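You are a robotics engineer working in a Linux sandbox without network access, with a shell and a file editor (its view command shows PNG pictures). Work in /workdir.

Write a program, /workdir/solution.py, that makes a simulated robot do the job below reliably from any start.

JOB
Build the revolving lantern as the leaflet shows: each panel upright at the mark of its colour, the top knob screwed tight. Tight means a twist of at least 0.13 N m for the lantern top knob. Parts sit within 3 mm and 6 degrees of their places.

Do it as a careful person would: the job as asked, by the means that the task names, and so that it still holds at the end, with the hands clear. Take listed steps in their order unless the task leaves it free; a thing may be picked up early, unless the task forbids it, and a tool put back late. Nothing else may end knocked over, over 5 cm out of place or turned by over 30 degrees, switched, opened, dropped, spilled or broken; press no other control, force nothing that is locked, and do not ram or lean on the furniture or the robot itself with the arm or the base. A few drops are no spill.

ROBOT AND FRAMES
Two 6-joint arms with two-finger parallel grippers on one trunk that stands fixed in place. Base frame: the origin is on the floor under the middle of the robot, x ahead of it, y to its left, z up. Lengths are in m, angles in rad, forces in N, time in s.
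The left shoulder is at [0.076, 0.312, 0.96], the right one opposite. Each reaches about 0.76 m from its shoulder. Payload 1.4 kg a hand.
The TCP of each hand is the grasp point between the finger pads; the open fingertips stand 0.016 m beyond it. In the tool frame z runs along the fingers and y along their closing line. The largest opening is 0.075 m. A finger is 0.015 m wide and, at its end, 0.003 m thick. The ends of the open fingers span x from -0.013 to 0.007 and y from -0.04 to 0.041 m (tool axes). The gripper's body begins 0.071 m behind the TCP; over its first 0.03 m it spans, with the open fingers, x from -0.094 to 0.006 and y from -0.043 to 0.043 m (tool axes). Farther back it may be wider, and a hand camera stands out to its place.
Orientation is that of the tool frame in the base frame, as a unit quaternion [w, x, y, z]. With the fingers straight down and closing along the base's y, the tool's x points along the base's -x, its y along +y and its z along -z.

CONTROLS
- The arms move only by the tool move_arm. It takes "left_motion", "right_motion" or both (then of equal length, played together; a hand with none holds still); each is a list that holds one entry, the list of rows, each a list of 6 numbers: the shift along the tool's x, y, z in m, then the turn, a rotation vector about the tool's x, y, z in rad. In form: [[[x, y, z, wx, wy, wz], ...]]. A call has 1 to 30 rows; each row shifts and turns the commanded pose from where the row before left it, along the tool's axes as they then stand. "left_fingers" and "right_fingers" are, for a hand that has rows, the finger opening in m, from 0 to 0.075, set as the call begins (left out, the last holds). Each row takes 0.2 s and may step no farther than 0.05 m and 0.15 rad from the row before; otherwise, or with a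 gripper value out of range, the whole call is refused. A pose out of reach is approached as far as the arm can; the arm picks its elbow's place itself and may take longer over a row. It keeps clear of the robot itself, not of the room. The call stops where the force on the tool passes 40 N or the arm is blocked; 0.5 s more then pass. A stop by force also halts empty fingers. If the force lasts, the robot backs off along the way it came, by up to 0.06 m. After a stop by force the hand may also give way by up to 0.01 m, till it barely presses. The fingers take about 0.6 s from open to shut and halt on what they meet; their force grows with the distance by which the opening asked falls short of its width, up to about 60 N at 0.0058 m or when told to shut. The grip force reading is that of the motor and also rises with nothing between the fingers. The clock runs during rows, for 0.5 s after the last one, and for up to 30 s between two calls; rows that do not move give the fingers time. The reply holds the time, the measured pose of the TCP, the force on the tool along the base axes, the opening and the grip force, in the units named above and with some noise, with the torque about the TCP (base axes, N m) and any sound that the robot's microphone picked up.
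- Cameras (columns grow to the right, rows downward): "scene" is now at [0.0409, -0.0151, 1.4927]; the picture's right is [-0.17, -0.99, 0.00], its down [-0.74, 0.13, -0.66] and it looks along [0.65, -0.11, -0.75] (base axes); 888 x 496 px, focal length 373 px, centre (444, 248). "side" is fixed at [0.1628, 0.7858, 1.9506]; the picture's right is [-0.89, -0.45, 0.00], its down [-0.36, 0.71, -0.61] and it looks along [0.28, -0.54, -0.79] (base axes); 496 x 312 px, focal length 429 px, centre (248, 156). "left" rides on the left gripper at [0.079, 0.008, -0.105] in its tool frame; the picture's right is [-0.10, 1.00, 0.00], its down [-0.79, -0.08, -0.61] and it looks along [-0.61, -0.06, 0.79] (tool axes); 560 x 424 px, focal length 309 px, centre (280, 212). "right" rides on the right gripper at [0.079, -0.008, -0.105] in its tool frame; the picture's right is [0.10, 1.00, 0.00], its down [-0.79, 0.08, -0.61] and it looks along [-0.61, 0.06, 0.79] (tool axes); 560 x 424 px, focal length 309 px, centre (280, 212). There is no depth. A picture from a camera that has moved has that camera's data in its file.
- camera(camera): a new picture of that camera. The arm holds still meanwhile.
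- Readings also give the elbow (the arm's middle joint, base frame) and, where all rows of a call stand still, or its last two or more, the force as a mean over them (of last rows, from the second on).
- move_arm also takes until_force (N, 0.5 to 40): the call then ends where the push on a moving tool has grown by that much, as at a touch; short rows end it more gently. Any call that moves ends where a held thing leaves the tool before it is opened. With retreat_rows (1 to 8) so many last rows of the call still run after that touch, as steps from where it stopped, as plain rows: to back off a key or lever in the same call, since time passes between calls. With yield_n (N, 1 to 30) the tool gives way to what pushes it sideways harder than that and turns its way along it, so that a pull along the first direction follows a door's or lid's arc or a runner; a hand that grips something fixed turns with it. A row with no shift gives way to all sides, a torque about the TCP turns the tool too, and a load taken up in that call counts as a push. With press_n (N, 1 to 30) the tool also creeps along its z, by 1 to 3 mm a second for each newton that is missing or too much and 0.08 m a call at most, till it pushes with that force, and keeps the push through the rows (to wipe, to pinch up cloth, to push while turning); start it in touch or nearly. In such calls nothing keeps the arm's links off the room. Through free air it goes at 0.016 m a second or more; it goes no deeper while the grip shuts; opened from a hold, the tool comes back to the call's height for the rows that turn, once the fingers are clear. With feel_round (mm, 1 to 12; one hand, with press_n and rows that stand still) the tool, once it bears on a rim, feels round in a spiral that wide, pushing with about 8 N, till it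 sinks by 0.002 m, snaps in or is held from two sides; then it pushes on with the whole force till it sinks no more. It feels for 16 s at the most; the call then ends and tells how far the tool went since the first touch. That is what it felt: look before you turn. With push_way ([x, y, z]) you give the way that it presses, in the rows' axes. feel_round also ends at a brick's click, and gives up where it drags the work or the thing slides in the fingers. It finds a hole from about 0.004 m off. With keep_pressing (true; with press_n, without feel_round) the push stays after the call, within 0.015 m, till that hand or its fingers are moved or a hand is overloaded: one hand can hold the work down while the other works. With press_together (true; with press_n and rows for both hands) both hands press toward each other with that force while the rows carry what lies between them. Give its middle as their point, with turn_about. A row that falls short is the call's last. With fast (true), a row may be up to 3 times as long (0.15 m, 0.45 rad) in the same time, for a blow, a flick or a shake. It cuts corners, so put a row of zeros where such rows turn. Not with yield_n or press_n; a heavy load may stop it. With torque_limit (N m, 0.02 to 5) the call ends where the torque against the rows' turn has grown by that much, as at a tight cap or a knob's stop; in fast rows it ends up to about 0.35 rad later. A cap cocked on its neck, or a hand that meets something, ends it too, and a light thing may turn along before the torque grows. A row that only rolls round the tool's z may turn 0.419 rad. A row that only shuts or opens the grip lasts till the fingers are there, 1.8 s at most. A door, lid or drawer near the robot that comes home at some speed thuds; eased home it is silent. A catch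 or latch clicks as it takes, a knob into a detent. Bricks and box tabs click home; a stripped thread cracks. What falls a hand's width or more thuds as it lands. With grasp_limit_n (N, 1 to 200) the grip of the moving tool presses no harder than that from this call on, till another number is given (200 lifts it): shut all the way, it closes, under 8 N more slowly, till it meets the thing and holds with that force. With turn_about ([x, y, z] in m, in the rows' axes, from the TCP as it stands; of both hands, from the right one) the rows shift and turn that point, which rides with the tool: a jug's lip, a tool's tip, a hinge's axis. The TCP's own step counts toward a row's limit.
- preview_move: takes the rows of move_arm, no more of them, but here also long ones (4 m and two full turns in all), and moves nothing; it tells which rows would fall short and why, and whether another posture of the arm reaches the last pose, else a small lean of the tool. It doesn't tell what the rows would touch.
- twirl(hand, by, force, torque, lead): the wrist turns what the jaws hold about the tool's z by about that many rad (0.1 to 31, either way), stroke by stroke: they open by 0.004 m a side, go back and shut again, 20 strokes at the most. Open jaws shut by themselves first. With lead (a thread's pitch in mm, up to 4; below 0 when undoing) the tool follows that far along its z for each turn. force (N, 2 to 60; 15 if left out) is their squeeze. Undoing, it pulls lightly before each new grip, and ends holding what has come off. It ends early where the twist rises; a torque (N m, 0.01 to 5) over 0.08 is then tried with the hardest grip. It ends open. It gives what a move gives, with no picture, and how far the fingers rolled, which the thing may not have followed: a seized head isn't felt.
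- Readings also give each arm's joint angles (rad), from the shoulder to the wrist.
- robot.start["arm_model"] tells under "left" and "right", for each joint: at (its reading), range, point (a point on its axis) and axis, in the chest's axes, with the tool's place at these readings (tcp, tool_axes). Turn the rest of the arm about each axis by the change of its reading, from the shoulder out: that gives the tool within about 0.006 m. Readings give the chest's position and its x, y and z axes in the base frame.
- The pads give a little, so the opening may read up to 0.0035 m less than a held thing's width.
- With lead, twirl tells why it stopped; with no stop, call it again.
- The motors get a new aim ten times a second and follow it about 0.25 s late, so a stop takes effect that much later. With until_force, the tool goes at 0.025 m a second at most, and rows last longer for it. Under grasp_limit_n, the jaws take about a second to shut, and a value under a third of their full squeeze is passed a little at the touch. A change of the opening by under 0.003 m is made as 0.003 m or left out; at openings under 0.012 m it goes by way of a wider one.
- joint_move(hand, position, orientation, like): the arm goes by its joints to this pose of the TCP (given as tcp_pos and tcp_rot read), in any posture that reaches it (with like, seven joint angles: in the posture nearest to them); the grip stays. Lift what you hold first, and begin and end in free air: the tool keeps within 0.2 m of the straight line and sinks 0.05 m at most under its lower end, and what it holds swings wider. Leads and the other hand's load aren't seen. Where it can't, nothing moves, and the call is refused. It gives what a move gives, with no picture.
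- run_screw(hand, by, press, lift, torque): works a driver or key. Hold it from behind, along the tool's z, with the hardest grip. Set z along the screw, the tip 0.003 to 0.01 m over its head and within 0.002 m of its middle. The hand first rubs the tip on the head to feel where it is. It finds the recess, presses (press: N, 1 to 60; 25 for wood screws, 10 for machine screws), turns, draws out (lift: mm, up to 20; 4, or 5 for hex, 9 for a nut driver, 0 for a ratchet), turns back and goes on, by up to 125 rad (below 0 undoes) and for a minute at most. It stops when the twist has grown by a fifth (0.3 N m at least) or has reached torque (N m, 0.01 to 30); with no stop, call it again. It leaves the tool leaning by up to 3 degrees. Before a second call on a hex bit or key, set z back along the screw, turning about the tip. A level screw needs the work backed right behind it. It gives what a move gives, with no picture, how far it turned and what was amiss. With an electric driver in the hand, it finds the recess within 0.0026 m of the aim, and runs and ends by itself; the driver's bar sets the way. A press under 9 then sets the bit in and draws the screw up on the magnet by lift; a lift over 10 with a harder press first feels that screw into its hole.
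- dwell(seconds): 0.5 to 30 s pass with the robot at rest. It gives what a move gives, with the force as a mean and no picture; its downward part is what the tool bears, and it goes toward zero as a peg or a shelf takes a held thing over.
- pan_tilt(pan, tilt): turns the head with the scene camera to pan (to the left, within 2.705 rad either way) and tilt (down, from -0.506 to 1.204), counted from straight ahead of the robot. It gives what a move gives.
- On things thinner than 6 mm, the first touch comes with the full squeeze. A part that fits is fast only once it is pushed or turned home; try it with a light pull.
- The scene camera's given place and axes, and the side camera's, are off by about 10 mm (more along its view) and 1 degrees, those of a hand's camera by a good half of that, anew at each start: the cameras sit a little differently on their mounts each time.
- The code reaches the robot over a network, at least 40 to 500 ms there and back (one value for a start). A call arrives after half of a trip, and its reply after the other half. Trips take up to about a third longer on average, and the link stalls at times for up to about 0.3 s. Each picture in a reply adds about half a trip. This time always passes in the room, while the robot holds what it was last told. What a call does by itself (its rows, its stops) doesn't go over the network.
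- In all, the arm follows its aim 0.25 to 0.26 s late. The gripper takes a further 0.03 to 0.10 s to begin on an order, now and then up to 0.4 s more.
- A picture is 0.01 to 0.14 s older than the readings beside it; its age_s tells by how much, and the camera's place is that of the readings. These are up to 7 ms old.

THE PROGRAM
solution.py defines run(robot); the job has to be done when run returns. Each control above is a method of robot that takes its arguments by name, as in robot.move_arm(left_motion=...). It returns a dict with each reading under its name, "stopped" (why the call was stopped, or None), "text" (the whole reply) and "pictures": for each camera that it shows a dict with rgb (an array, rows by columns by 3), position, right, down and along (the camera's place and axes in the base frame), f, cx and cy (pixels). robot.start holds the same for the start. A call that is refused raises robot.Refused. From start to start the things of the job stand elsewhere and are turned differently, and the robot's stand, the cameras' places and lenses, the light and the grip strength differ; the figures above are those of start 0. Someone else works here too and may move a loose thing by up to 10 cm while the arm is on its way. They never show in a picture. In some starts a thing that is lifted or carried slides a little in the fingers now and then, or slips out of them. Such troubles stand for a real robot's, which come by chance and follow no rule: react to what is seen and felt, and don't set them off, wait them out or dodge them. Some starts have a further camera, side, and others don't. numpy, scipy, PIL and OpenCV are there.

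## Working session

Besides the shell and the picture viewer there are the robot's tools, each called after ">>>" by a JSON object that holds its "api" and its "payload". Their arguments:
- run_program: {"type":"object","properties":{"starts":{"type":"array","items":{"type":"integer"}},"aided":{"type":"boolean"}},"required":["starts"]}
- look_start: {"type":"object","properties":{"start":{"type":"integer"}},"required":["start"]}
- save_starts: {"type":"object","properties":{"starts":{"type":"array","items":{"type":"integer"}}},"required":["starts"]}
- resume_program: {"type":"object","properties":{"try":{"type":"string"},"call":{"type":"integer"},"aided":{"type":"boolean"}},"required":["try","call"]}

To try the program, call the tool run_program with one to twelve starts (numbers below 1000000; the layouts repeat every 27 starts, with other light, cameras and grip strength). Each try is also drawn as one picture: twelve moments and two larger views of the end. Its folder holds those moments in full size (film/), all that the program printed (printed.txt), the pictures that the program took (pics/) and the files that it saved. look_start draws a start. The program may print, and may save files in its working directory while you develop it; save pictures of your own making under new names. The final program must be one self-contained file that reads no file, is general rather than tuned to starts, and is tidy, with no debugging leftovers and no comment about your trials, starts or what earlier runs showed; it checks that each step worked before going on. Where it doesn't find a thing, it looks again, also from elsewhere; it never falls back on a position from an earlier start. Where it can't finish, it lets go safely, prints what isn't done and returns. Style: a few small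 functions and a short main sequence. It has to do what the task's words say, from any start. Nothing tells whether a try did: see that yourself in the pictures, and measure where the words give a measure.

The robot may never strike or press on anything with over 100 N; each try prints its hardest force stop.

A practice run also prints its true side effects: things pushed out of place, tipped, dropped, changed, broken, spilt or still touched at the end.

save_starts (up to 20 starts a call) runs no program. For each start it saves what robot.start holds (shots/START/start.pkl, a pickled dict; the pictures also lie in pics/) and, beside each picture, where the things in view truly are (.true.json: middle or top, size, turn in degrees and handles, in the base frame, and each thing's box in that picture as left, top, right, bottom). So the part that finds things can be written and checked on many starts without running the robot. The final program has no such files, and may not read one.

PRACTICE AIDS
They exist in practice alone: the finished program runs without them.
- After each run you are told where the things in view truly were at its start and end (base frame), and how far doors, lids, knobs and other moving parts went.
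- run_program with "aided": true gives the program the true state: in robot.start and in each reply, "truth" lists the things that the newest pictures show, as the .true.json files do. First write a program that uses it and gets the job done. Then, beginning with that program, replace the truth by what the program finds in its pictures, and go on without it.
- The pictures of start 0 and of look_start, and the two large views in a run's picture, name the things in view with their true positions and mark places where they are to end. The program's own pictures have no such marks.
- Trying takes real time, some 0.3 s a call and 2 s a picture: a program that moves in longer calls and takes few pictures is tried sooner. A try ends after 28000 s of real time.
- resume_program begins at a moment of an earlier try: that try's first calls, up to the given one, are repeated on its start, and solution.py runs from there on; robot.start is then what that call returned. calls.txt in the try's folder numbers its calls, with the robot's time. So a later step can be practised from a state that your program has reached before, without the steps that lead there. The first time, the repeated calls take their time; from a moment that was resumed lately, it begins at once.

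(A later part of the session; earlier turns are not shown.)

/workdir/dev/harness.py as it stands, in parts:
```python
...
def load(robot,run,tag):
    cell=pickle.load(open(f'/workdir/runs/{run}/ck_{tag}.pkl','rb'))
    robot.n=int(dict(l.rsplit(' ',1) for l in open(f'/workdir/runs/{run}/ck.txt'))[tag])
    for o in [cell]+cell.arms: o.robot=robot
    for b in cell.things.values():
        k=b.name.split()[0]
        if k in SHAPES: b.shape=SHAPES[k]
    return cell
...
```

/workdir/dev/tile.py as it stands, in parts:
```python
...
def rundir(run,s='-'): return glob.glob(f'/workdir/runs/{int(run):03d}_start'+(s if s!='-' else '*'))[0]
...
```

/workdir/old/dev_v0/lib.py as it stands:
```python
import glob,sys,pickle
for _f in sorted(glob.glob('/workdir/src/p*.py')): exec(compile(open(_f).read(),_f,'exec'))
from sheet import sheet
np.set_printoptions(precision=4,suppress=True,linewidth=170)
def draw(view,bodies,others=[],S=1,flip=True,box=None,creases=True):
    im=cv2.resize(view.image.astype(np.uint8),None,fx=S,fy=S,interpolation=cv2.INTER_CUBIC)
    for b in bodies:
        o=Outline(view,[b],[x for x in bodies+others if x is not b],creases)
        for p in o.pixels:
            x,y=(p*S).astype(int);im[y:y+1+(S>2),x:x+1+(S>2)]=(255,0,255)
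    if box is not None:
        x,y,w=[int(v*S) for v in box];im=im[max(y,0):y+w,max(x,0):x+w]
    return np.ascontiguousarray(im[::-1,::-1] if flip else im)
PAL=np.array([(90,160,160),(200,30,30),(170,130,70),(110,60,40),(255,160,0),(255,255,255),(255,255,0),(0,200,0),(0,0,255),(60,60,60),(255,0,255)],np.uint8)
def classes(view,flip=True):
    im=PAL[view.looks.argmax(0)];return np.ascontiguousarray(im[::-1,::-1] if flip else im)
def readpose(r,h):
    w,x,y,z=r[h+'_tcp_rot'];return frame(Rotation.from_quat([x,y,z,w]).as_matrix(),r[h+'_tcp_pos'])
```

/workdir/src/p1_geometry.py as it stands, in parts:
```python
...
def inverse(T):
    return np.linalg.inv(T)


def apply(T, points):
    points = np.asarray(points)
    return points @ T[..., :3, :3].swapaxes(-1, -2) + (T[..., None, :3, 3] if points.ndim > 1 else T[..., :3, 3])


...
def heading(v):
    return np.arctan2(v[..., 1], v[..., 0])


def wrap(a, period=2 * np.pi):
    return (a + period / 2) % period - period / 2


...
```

```bash
cd /workdir; awk '/== post 4/{f=1} f' runs/028_start36/printed.txt | cut -c1-200 | head -130
```

```text
== post 4: call 375, 851 s, cpu 101
 [base 0.90/409 3] [stand 0.93/78 4] [rack 0.51/314 3] [roof 0.98/136 2] [knob 0.83/7 5]
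 reach green right tilt 30 change [-2.1 -2.5  0.1  3.7 -0.  -1.8] 0.73
  sight 0.91 0.9 slid [ 1.7  0.   0.4 -5.2 -0.3  2.7] base [ 9.2 -1.7 -2. ] miss [  8.4  14.9 158.3   5.   -1.3  -1.2] []
  sight 0.89 0.89 slid [ 0.  -0.2 -0.4 -0.1 -0.4  0.4] base [-2.1  0.2  1. ] miss [ -1.2  -0.3 137.6   0.   -0.4   0.5] []
  poke 134 [ -0.4  -0.5 139.2] 6 [ -0.4  -0.2 128.8  -0.1   0.2   0.1]
  sight 0.89 0.89 slid [-0.2  0.   0.3 -0.  -0.1  0. ] base [-1.1 -1.1  0.4] miss [ -0.7  -0.9 126.8  -0.2   0.2   0.1] []
  poke 120 [ -0.3   0.6 123.8] 6 [  0.   -0.  114.1   0.    0.   -0.1]
  sight 0.84 0.91 slid [ 0.   0.1  0.3  0.   0.3 -0.2] base [ 1.8  2.4 -0.3] miss [-0.2  0.9 96.5  0.3  0.1 -0.1] []
  down [-0.3 -0.9  0.1  0.1  0.1 -0. ]
  sight 0.82 0.87 slid [-0.6  1.4 -0.9  0.5 -0.  -0.1] base [-1.8 -0.4 -1.7] miss [-0.6  1.2  0.5  0.5 -0.   0.1] []
  TRUE base [0.382, -0.082, 0.83] 84.0 0 [  0. 180.]
  TRUE green [ 0. 55.] 0.0 0 [ 24. 143.]
== green: call 425, 959 s, cpu 116
 [base 0.86/427 5] [stand 0.93/78 4] [rack 0.59/262 2] [roof 0.97/136 2] [knob 0.49/6 3]
 reach yellow right tilt 35 change [ 0.1 -9.7 -0.5 -1.8  0.1  0.8] 0.72
Trying again: the yellow was not between the fingers.
 shows in yellow rack 0.97 96 [-0.8  1.   0.7 -2.   0.1  0. ]
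 [base 0.86/427 5] [stand 0.92/78 4] [rack 0.78/250 5] [roof 0.98/136 2] [knob 0.86/16 5]
 reach yellow right tilt 40 change [ 1.6 -1.3 -3.4  0.9 -0.  -0.5] 0.9
  sight 0.86 0.84 slid [ 1.5 -0.8 -0.8 -2.4 -0.8  3.1] base [ 0.2 -2.1  1.3] miss [  0.9   6.2 156.3   3.    0.1   0.1] []
  sight 0.81 0.8 slid [ 0.9 -0.7 -1.8 -0.  -0.2  0.5] base [-1.  -1.8  0.4] miss [  1.9  -1.1 140.2   0.3  -0.1   1. ] []
  sight 0.82 0.75 slid [ 0.5 -0.  -0.6 -0.1 -0.2 -0.1] base [-0.5  0.4  0.1] miss [  0.4  -0.5 142.7  -0.3  -0.   -0. ] []
  poke 134 [  0.2   0.7 138.8] 6 [ -0.2  -0.1 129.3   0.1  -0.1  -0.1]
  sight 0.82 0.8 slid [-1.9  0.4  3.1  0.2  0.9  0.1] base [ 2.1 -0.7  0.1] miss [ -0.4   0.6 125.6   0.9  -0.2  -0.6] []
  poke 120 [ -0.4   0.  122.8] 6 [ -0.4   0.3 112.8   0.3  -0.    0.1]
  sight 0.85 0.74 slid [ 2.2 -0.  -2.1 -0.2  0.3 -0.5] base [ 1.  -3.1 -0.7] miss [-1.2 -0.8 92.5  0.9  0.2  0.1] []
  down [-0.2 -1.3  0.8 -0.4  0.1  0.1]
  sight 0.86 0.9 slid [-0.2 -1.1  0.8 -0.4  0.   0.8] base [2.2 3.9 1.6] miss [ 0.2 -0.2  0.  -0.  -0.4 -0.8] []
  TRUE base [0.382, -0.082, 0.83] 84.0 0 [  0. 180.]
  TRUE yellow [56. -0.] -90.0 0 [ 24. 143.]
== yellow: call 491, 1099 s, cpu 138
 [base 0.85/441 4] [stand 0.93/78 4] [rack 0.54/203 5] [roof 0.97/136 2] [knob 0.89/16 5]
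 reach blue right tilt 30 change [-0.9 -7.3  0.7 -2.4  0.3  1.5] 0.94
  sight 0.91 0.84 slid [ 1.  -0.4  1.9  2.5  0.  -0.2] base [ 2.7  3.2 -0.5] miss [ -3.5  -3.9 155.3  -2.1   0.7   0.6] []
  sight 0.9 0.82 slid [ 0.5 -0.1  0.2 -0.1  0.   0.1] base [-2.4 -0.  -0.3] miss [  0.3  -2.6 140.7  -0.    0.    0.2] []
  sight 0.88 0.84 slid [-0.1  0.2  0.   0.1 -0.  -0.1] base [ 0.7 -0.4  0.1] miss [  0.8  -1.  141.6  -0.   -0.1   0.1] []
  poke 134 [  0.4  -0.3 138.1] 6 [  0.2   0.4 127.1   0.2  -0.2  -0.4]
  sight 0.88 0.81 slid [ 0.4 -0.4  0.2 -0.3 -0.2  0.4] base [-0.3  0.1  0.4] miss [ -1.2   0.5 126.4   0.    0.1   0.2] []
  poke 120 [ -0.3   0.7 123. ] 1 [ -3.8  -2.5 121.6  -0.6   0.7   0.1]
  poke 120 [ -0.7   0.2 121.7] 1 [ -4.8  -3.8 121.7  -0.7   0.9   0.1]
  sight 0.87 0.82 slid [ 1.2  0.5 -0.7  0.4 -0.3 -0.3] base [ 0.3  2.  -0.6] miss [ -0.8   1.2 127.4  -0.6   0.   -0.5] []
  poke 120 [  0.  -0. 122.] 1 [ -4.5  -3.  121.7  -0.3   0.9  -0. ]
  poke 120 [  0.3   0.7 123.1] 6 [  1.4  -0.6 112.8   0.   -0.1   0.3]
  sight 0.82 0.84 slid [-1.9 -0.3  0.8 -0.4  0.7  0.3] base [ 0.2 -1.6  0.2] miss [ 0.5 -0.7 94.4  0.9  0.1  0.5] []
  wiggled -3 [ 3.4 -1.   6.7 -0.4 -0.5  0.4]
  sight 0.65 0.92 slid [-1.5  0.6 -0.6 -1.5 -0.1 -0.9] base [-0.1  2.3  0.4] miss [ 2.3  1.1  5.1  0.5 -0.4 -1. ] [4.8, 4.9]
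Trying again: a post leans.
 [base 0.79/454 2] [stand 0.93/78 4] [rack 0.82/145 7] [roof 0.97/136 2] [knob 0.91/16 5]
 reach tip left tilt 30 change [0. 0. 0. 0. 0. 0.] 0.38
 inspect base True 0.77 [-1.6 -0.6  2.4 -0.2 -0.3 -0.4]
Trying again: the tip is not where it was.
 [base 0.79/456 3] [stand 0.93/78 4] [rack 0.83/145 7] [roof 0.97/136 2] [knob 0.91/16 5]
 reach tip left tilt 30 change [ 0.  0.  0. -0. -0. -0.] 0.38
 inspect base True 0.7 [-0.5 -1.4 -0.7 -0.3  0.7  0.2]
Trying again: the tip is not where it was.
 [base 0.77/456 4] [stand 0.93/78 4] [rack 0.83/145 7] [roof 0.97/136 2] [knob 0.92/16 5]
 reach tip left tilt 30 change [ 0.  0.  0.  0.  0. -0.] 0.42
 inspect base True 0.72 [ 0.6  0.1 -1.6  0.3  0.3 -0. ]
Trying again: the tip is not where it was.
 [base 0.78/455 3] [stand 0.93/78 4] [rack 0.84/145 7] [roof 0.97/136 2] [knob 0.91/16 5]
 reach tip left tilt 30 change [ 0.  0.  0. -0. -0.  0.] 0.4
 inspect base True 0.69 [-0.3 -0.3  0.1 -0.2 -0.  -0.1]
Trying again: the tip is not where it was.
  TRUE base [0.381, -0.083, 0.83] 84.0 0 [  0. 180.]
FAILED blue
```

```bash
cd /workdir; grep -n "yellow" runs/028_start33/views.txt | tr '\n' ';'; echo; grep -n "blue" runs/028_start36/views.txt | tr '\n' ';'; cat /tmp/t15.py; cat dev/spy.py dev/mock.py dev/dry.py
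```

```text
129:128 reach yellow call 434;131:130 sight yellow call 444;132:131 sight yellow call 444;133:132 sight yellow call 448;134:133 sight yellow call 448;135:134 sight yellow call 451;136:135 sight yellow call 451;137:136 sight yellow call 463;138:137 sight yellow call 463;139:138 sight yellow call 466;140:139 sight yellow call 466;141:140 sight yellow call 479;142:141 sight yellow call 479;143:142 sight yellow call 490;144:143 sight yellow call 490;145:144 sight yellow call 504;146:145 sight yellow call 504;147:146 sight yellow call 514;148:147 sight yellow call 514;154:153 sight yellow call 543;155:154 sight yellow call 543;156:155 sight yellow call 547;157:156 sight yellow call 547;158:157 sight yellow call 550;159:158 sight yellow call 550;160:159 sight yellow call 558;161:160 sight yellow call 558;162:161 sight yellow call 567;163:162 sight yellow call 567;164:163 sight yellow call 579;165:164 sight yellow call 579;
131:130 reach blue call 496;133:132 sight blue call 506;134:133 sight blue call 506;135:134 sight blue call 510;136:135 sight blue call 510;137:136 sight blue call 513;138:137 sight blue call 513;139:138 sight blue call 525;140:139 sight blue call 525;141:140 sight blue call 536;142:141 sight blue call 536;143:142 sight blue call 553;144:143 sight blue call 553;145:144 sight blue call 563;146:145 sight blue call 563;import sys;sys.path.insert(0,'/workdir/dev')
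from tile import *
d=rundir(27);L=[l.split() for l in open(d+'/views.txt')]
S=[int(l[0]) for l in L if l[1]=='sight' and l[2]=='red'][::2]
for n in S[::2]:
    k=pickle.load(open(f'{d}/v/{n:03d}.pkl','rb'));k2=pickle.load(open(f'{d}/v/{n+1:03d}.pkl','rb'))
    B={b[0]:b[1] for b in k['bodies']};T=k['truth'];tb=[t for t in T if t['name']=='lantern base'];tr=[t for t in T if t['name']=='carp panel']
    if not(tb and tr): continue
    R=rz(-95*DEG);f=lambda t:((np.array(t['centre'])-tb[0]['centre'])@R*1e3).round()
    est=apply(inverse(B['base'])@B['red'],SHAPES['red'].middle)*1e3
    posts=[(f(t)[:2].tolist(),t['tilt']) for t in T if t['name']=='grooved post' and f(t)[1]<0]
    w=apply(inverse(B['base']),k2['pose'][:3,3])*1e3
    print(n,k['label'].split()[-1],'true',f(tr[0])+[0,0,90],tr[0]['yaw']+95,tr[0]['tilt'],'est',est.round(1),'baselean',round(lean(B['base'])/DEG,1),posts,'watcher',w.round())
"""records pictures, model state and calls of a run for later study"""
import pickle,time,numpy as np
class Spy:
    def __init__(s,robot): s.r=robot;s.start=robot.start;s.Refused=robot.Refused;s.n=0;s.truth=None;s.t=0
    def __getattr__(s,name):
        f=getattr(s.r,name)
        def g(**k):
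            r=f(**k);s.n+=1;s.last=r
            if r.get('truth'): s.truth=r['truth']
            s.t=r.get('time_s',s.t)
            return r
        return g
from lib import *
class Dummy: pass
def cell_for(s):
    r=Dummy();r.start=pickle.load(open(f'/workdir/shots/{s}/start.pkl','rb'))
    c=Cell(r);k=0
    B=truth_bodies(s)
    for b in B:
        if b.name=='post': k+=1;b.name=f'post {k}'
        c.things[b.name]=b
    for b in B:
        if b.name.startswith('post'): b.attach(c.things['stand'])
        if b.name in MARKS: b.attach(c.things['rack'])
    for a in c.arms: a.stand_at(chain(a.root,a.parking)[-1]);a.aim=a.reading
    return c
"""dev only: the planning of the whole job with perfect arms and eyes"""
import lib
from mock import *
def follow(self,poses,step=.03,fingers=None,rest=0,**o):
    if fingers is not None: self.width=fingers
    if self.leeway(np.array(poses)).min()<-0.02: print('   !out of reach',self.name,self.leeway(np.array(poses)).min().round(2),sys._getframe(2).f_code.co_name,sys._getframe(3).f_code.co_name)
    self.stand_at(poses[-1]);self.aim=self.reading
def set_fingers(self,width,force=200):
    self.width=width or sys._getframe(1).f_locals['grip'].width*MM;self.stand_at(self.reading)
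class V: pose=np.eye(4)
def find_again(cell,body):
    if not body.parent and 5*DEG<lean(body.pose)<40*DEG: body.pose=resting(body.shape,np.eye(3),body.middle)
    elif not body.parent: body.pose=resting(body.shape,body.pose[:3,:3],body.middle)
def refit(self,*a,**k): self.share=1;return True
Arm.follow=follow;Arm.set_fingers=set_fingers;Cell.view=lambda s,a=None:V();Cell.refit=refit
lib.find_again=find_again;lib.look_over=lambda c:c.make_room()
Fitting.sight=lambda s:1
def release(self): let_go(self.arm,parent=self.base);self.part.local=self.seat
Fitting.release=release
def quiet(*a,**k):
    t=' '.join(map(str,a))
    if not t.startswith(('  ',' reach')): print('  ',t)
lib.print=quiet
def dry(s):
    c=cell_for(s);c.homes={b:(b.parent,b.local) for b in c.things.values()};c.table_edge=.27
    t=time.time();print('layout',s)
    for step in leaflet():
        if not persist(c,try_step,step,tries=3) : print('   FAILED',step.name,c.things[step.name].middle.round(3));
        if step.name=='light': print('   lantern',c.things['base'].middle[:2].round(2),round(wrap(heading(c.things['base'].pose[:3,0]),np.pi/2)/DEG))
        for a in c.arms:
            if a.held: c.things.pop(a.give().name)
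    print('   ',round(time.time()-t),'s',flush=True)
if __name__=='__main__':
    for s in eval(sys.argv[1]): dry(s)
```

```bash
cd /workdir; python3 dev/tile.py 28 33 136,137,144,145,146,147
```

```text
(no output)
```

View /tmp/a.jpg

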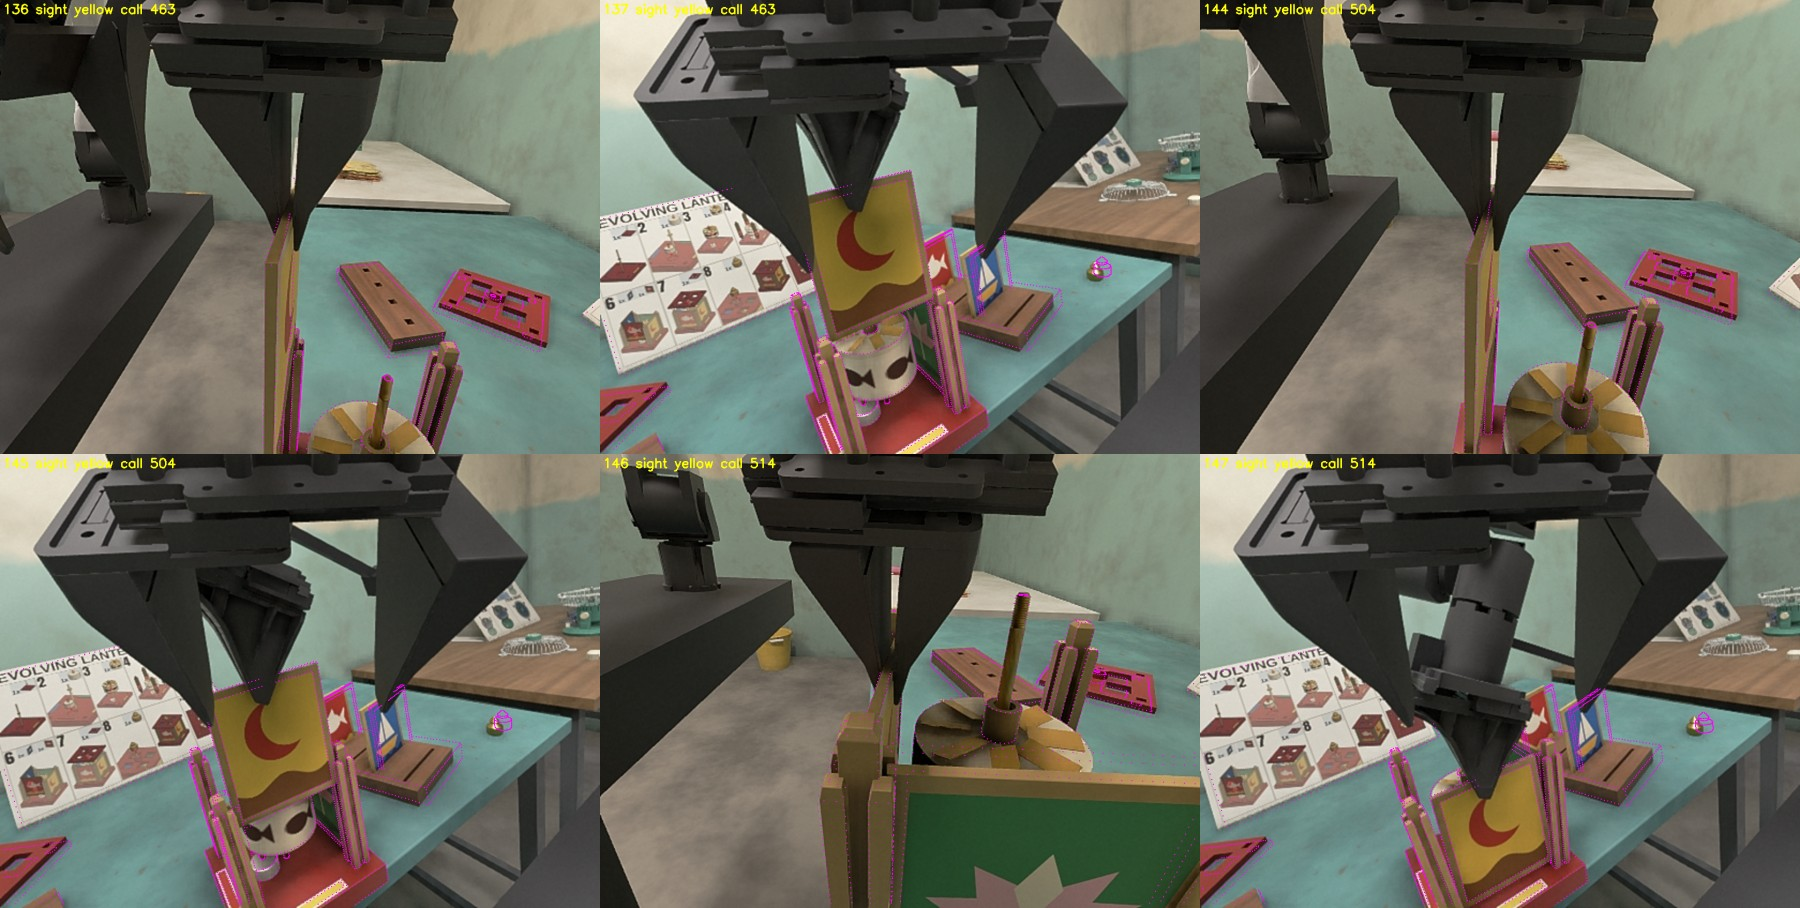

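```bash
cd /workdir; python3 dev/tile.py 28 33 137,139,143,145,147,164 base,170,110; cat > /tmp/t16.py <<'E'
import sys;sys.path.insert(0,'/workdir/dev')
from tile import *
run,s,name,tn=sys.argv[1:5]
d=rundir(run,s);L=[l.split() for l in open(d+'/views.txt')]
S=[int(l[0]) for l in L if l[1]=='sight' and l[2]==name][::2]
for n in S:
    k=pickle.load(open(f'{d}/v/{n:03d}.pkl','rb'));k2=pickle.load(open(f'{d}/v/{n+1:03d}.pkl','rb'))
    B={b[0]:b[1] for b in k['bodies']};T=k['truth'];tb=[t for t in T if t['name']=='lantern base'];tr=[t for t in T if t['name']==tn+' panel']
    if not(tb and tr): continue
    h=heading(B['base'][:3,0]);h=h+wrap(tb[0]['yaw']*DEG-h,np.pi/2)
    R=rz(h);f=lambda t:((np.array(t['centre'])-tb[0]['centre'])@R*1e3).round(1)
    est=apply(inverse(B['base'])@B[name],SHAPES['red'].middle)*1e3
    posts=[(f(t)[:2].round().tolist(),t['tilt'],round(wrap(t['yaw']-tb[0]['yaw'],90))) for t in T if t['name']=='grooved post']
    print(n,k['label'].split()[-1],'true',f(tr[0])+[0,0,90],wrap(tr[0]['yaw']-tb[0]['yaw'],90),tr[0]['tilt'],'est',est.round(1),round(wrap(heading(B[name][:3,0])-heading(B['base'][:3,0]),np.pi/2)/DEG,1),posts)
E
python3 /tmp/t16.py 28 33 yellow moon;  python3 /tmp/t16.py 28 36 blue boat
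```

```text
130 444 true [ 57.1   1.  244. ] 0.0 2 est [ 57.4   1.5 244. ] -0.3 [([56.0, -55.0], 0, -1), ([-56.0, -56.0], 0, 1), ([-57.0, 56.0], 0, 0), ([55.0, 57.0], 0, 0)]
132 448 true [ 58.5  -2.9 225. ] 0.0 0 est [ 58.9  -3.3 225.2] 0.1 [([56.0, -55.0], 0, -1), ([-56.0, -56.0], 0, 1), ([-57.0, 56.0], 0, 0), ([55.0, 57.0], 0, 0)]
134 451 true [ 55.2  -0.2 225. ] 0.0 0 est [ 55.7  -0.5 224.7] 0.1 [([56.0, -55.0], 0, -1), ([-56.0, -56.0], 0, 1), ([-57.0, 56.0], 0, 0), ([55.0, 57.0], 0, 0)]
136 463 true [ 54.2  -0.3 212. ] 0.0 0 est [ 56.9  -1.  211.5] 1.6 [([56.0, -55.0], 0, -1), ([-56.0, -56.0], 0, 1), ([-57.0, 56.0], 0, 0), ([55.0, 57.0], 0, 0)]
138 466 true [ 53.2  -0.4 210. ] -1.0 0 est [ 55.6  -0.5 209.5] 0.3 [([56.0, -55.0], 0, -1), ([-56.0, -56.0], 0, 1), ([-57.0, 56.0], 0, 0), ([55.0, 57.0], 0, 0)]
140 479 true [ 54.1   0.7 210. ] -1.0 0 est [ 56.8   0.7 210.1] 0.6 [([56.0, -55.0], 0, -1), ([-56.0, -56.0], 0, 1), ([-57.0, 56.0], 0, 0), ([55.0, 57.0], 0, 0)]
142 490 true [ 54.1   0.7 211. ] -2.0 0 est [ 56.4   0.2 210.6] 0.4 [([56.0, -55.0], 0, 0), ([-56.0, -56.0], 0, 1), ([-57.0, 56.0], 0, 0), ([55.0, 57.0], 0, 0)]
144 504 true [ 52.2  -0.4 179. ] -2.0 0 est [ 55.   -0.3 178.9] -0.1 [([55.0, -57.0], 2, 0), ([-56.0, -56.0], 0, 1), ([-57.0, 56.0], 0, 0), ([55.0, 57.0], 0, 0)]
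146 514 true [52.1  1.5 89. ] -3.0 1 est [53.3  3.1 89. ] -2.2 [([56.0, -60.0], 5, 1), ([-56.0, -56.0], 0, 1), ([-57.0, 59.0], 3, 0), ([55.0, 62.0], 5, 0)]
153 543 true [ 55.4  -2.2 246. ] -1.0 2 est [ 57.4  -1.  246. ] 0.9 [([56.0, -56.0], 0, 1), ([-56.0, -57.0], 0, 1), ([-57.0, 55.0], 0, 0), ([55.0, 56.0], 0, 0)]
155 547 true [ 56.5  -3.1 224. ] -2.0 0 est [ 57.6  -2.4 223.7] -0.9 [([56.0, -56.0], 0, 1), ([-56.0, -57.0], 0, 1), ([-57.0, 55.0], 0, 0), ([55.0, 56.0], 0, 0)]
157 550 true [ 54.3  -1.3 226. ] -1.0 1 est [ 55.2  -0.4 226.2] -0.5 [([56.0, -56.0], 0, 1), ([-56.0, -57.0], 0, 1), ([-57.0, 55.0], 0, 0), ([55.0, 56.0], 0, 0)]
159 558 true [ 54.3  -1.3 208. ] -1.0 0 est [ 55.8  -0.3 207.8] 0.1 [([56.0, -56.0], 0, 1), ([-56.0, -57.0], 0, 1), ([-57.0, 55.0], 0, 0), ([55.0, 56.0], 0, 0)]
161 567 true [ 53.1   0.6 178. ] -1.0 1 est [ 55.    3.8 177.8] 0.5 [([56.0, -57.0], 1, 1), ([-56.0, -57.0], 0, 1), ([-57.0, 55.0], 0, 0), ([54.0, 56.0], 1, 0)]
163 579 true [53.1  0.6 89. ] -2.0 2 est [54.   1.7 88.8] -1.5 [([56.0, -61.0], 5, 1), ([-56.0, -57.0], 0, 1), ([-57.0, 59.0], 3, 0), ([55.0, 61.0], 5, 0)]
132 506 true [-56.   -2.9 237. ] 0.0 1 est [-54.3  -2.8 238.2] 0.6 [([56.0, -55.0], 0, 0), ([-56.0, -56.0], 0, -1), ([-57.0, 55.0], 0, 0), ([55.0, 56.0], 0, 1)]
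134 510 true [-54.3   0.3 222. ] -1.0 2 est [-53.4   0.4 223.7] 0.2 [([56.0, -55.0], 0, 0), ([-56.0, -56.0], 0, -1), ([-57.0, 55.0], 0, 0), ([55.0, 56.0], 0, 1)]
136 513 true [-56.3   0.1 223. ] -1.0 2 est [-55.    0.8 224.6] 0.1 [([56.0, -55.0], 0, 0), ([-56.0, -56.0], 0, -1), ([-57.0, 55.0], 0, 0), ([55.0, 56.0], 0, 1)]
138 525 true [-57.1  -2.  208. ] -1.0 2 est [-56.5  -1.2 209.4] 0.2 [([56.0, -55.0], 0, 0), ([-56.0, -57.0], 0, -1), ([-57.0, 55.0], 0, 0), ([55.0, 56.0], 0, 1)]
140 536 true [-58.2  -1.1 209. ] -1.0 2 est [-57.9  -0.8 210.4] -0.5 [([56.0, -55.0], 0, 0), ([-55.0, -56.0], 0, 0), ([-57.0, 55.0], 0, 0), ([55.0, 56.0], 0, 1)]
142 553 true [-56.3   0.1 176. ] -1.0 2 est [-54.4   0.6 177.4] 0.5 [([56.0, -55.0], 0, 0), ([-56.0, -58.0], 2, 0), ([-57.0, 55.0], 0, 0), ([55.0, 56.0], 0, 1)]
144 563 true [-57.4   1.   88. ] -1.0 1 est [-56.5   1.9  88.1] -1.0 [([56.0, -55.0], 0, 0), ([-56.0, -62.0], 5, 1), ([-57.0, 61.0], 5, 0), ([55.0, 60.0], 3, 0)]
```

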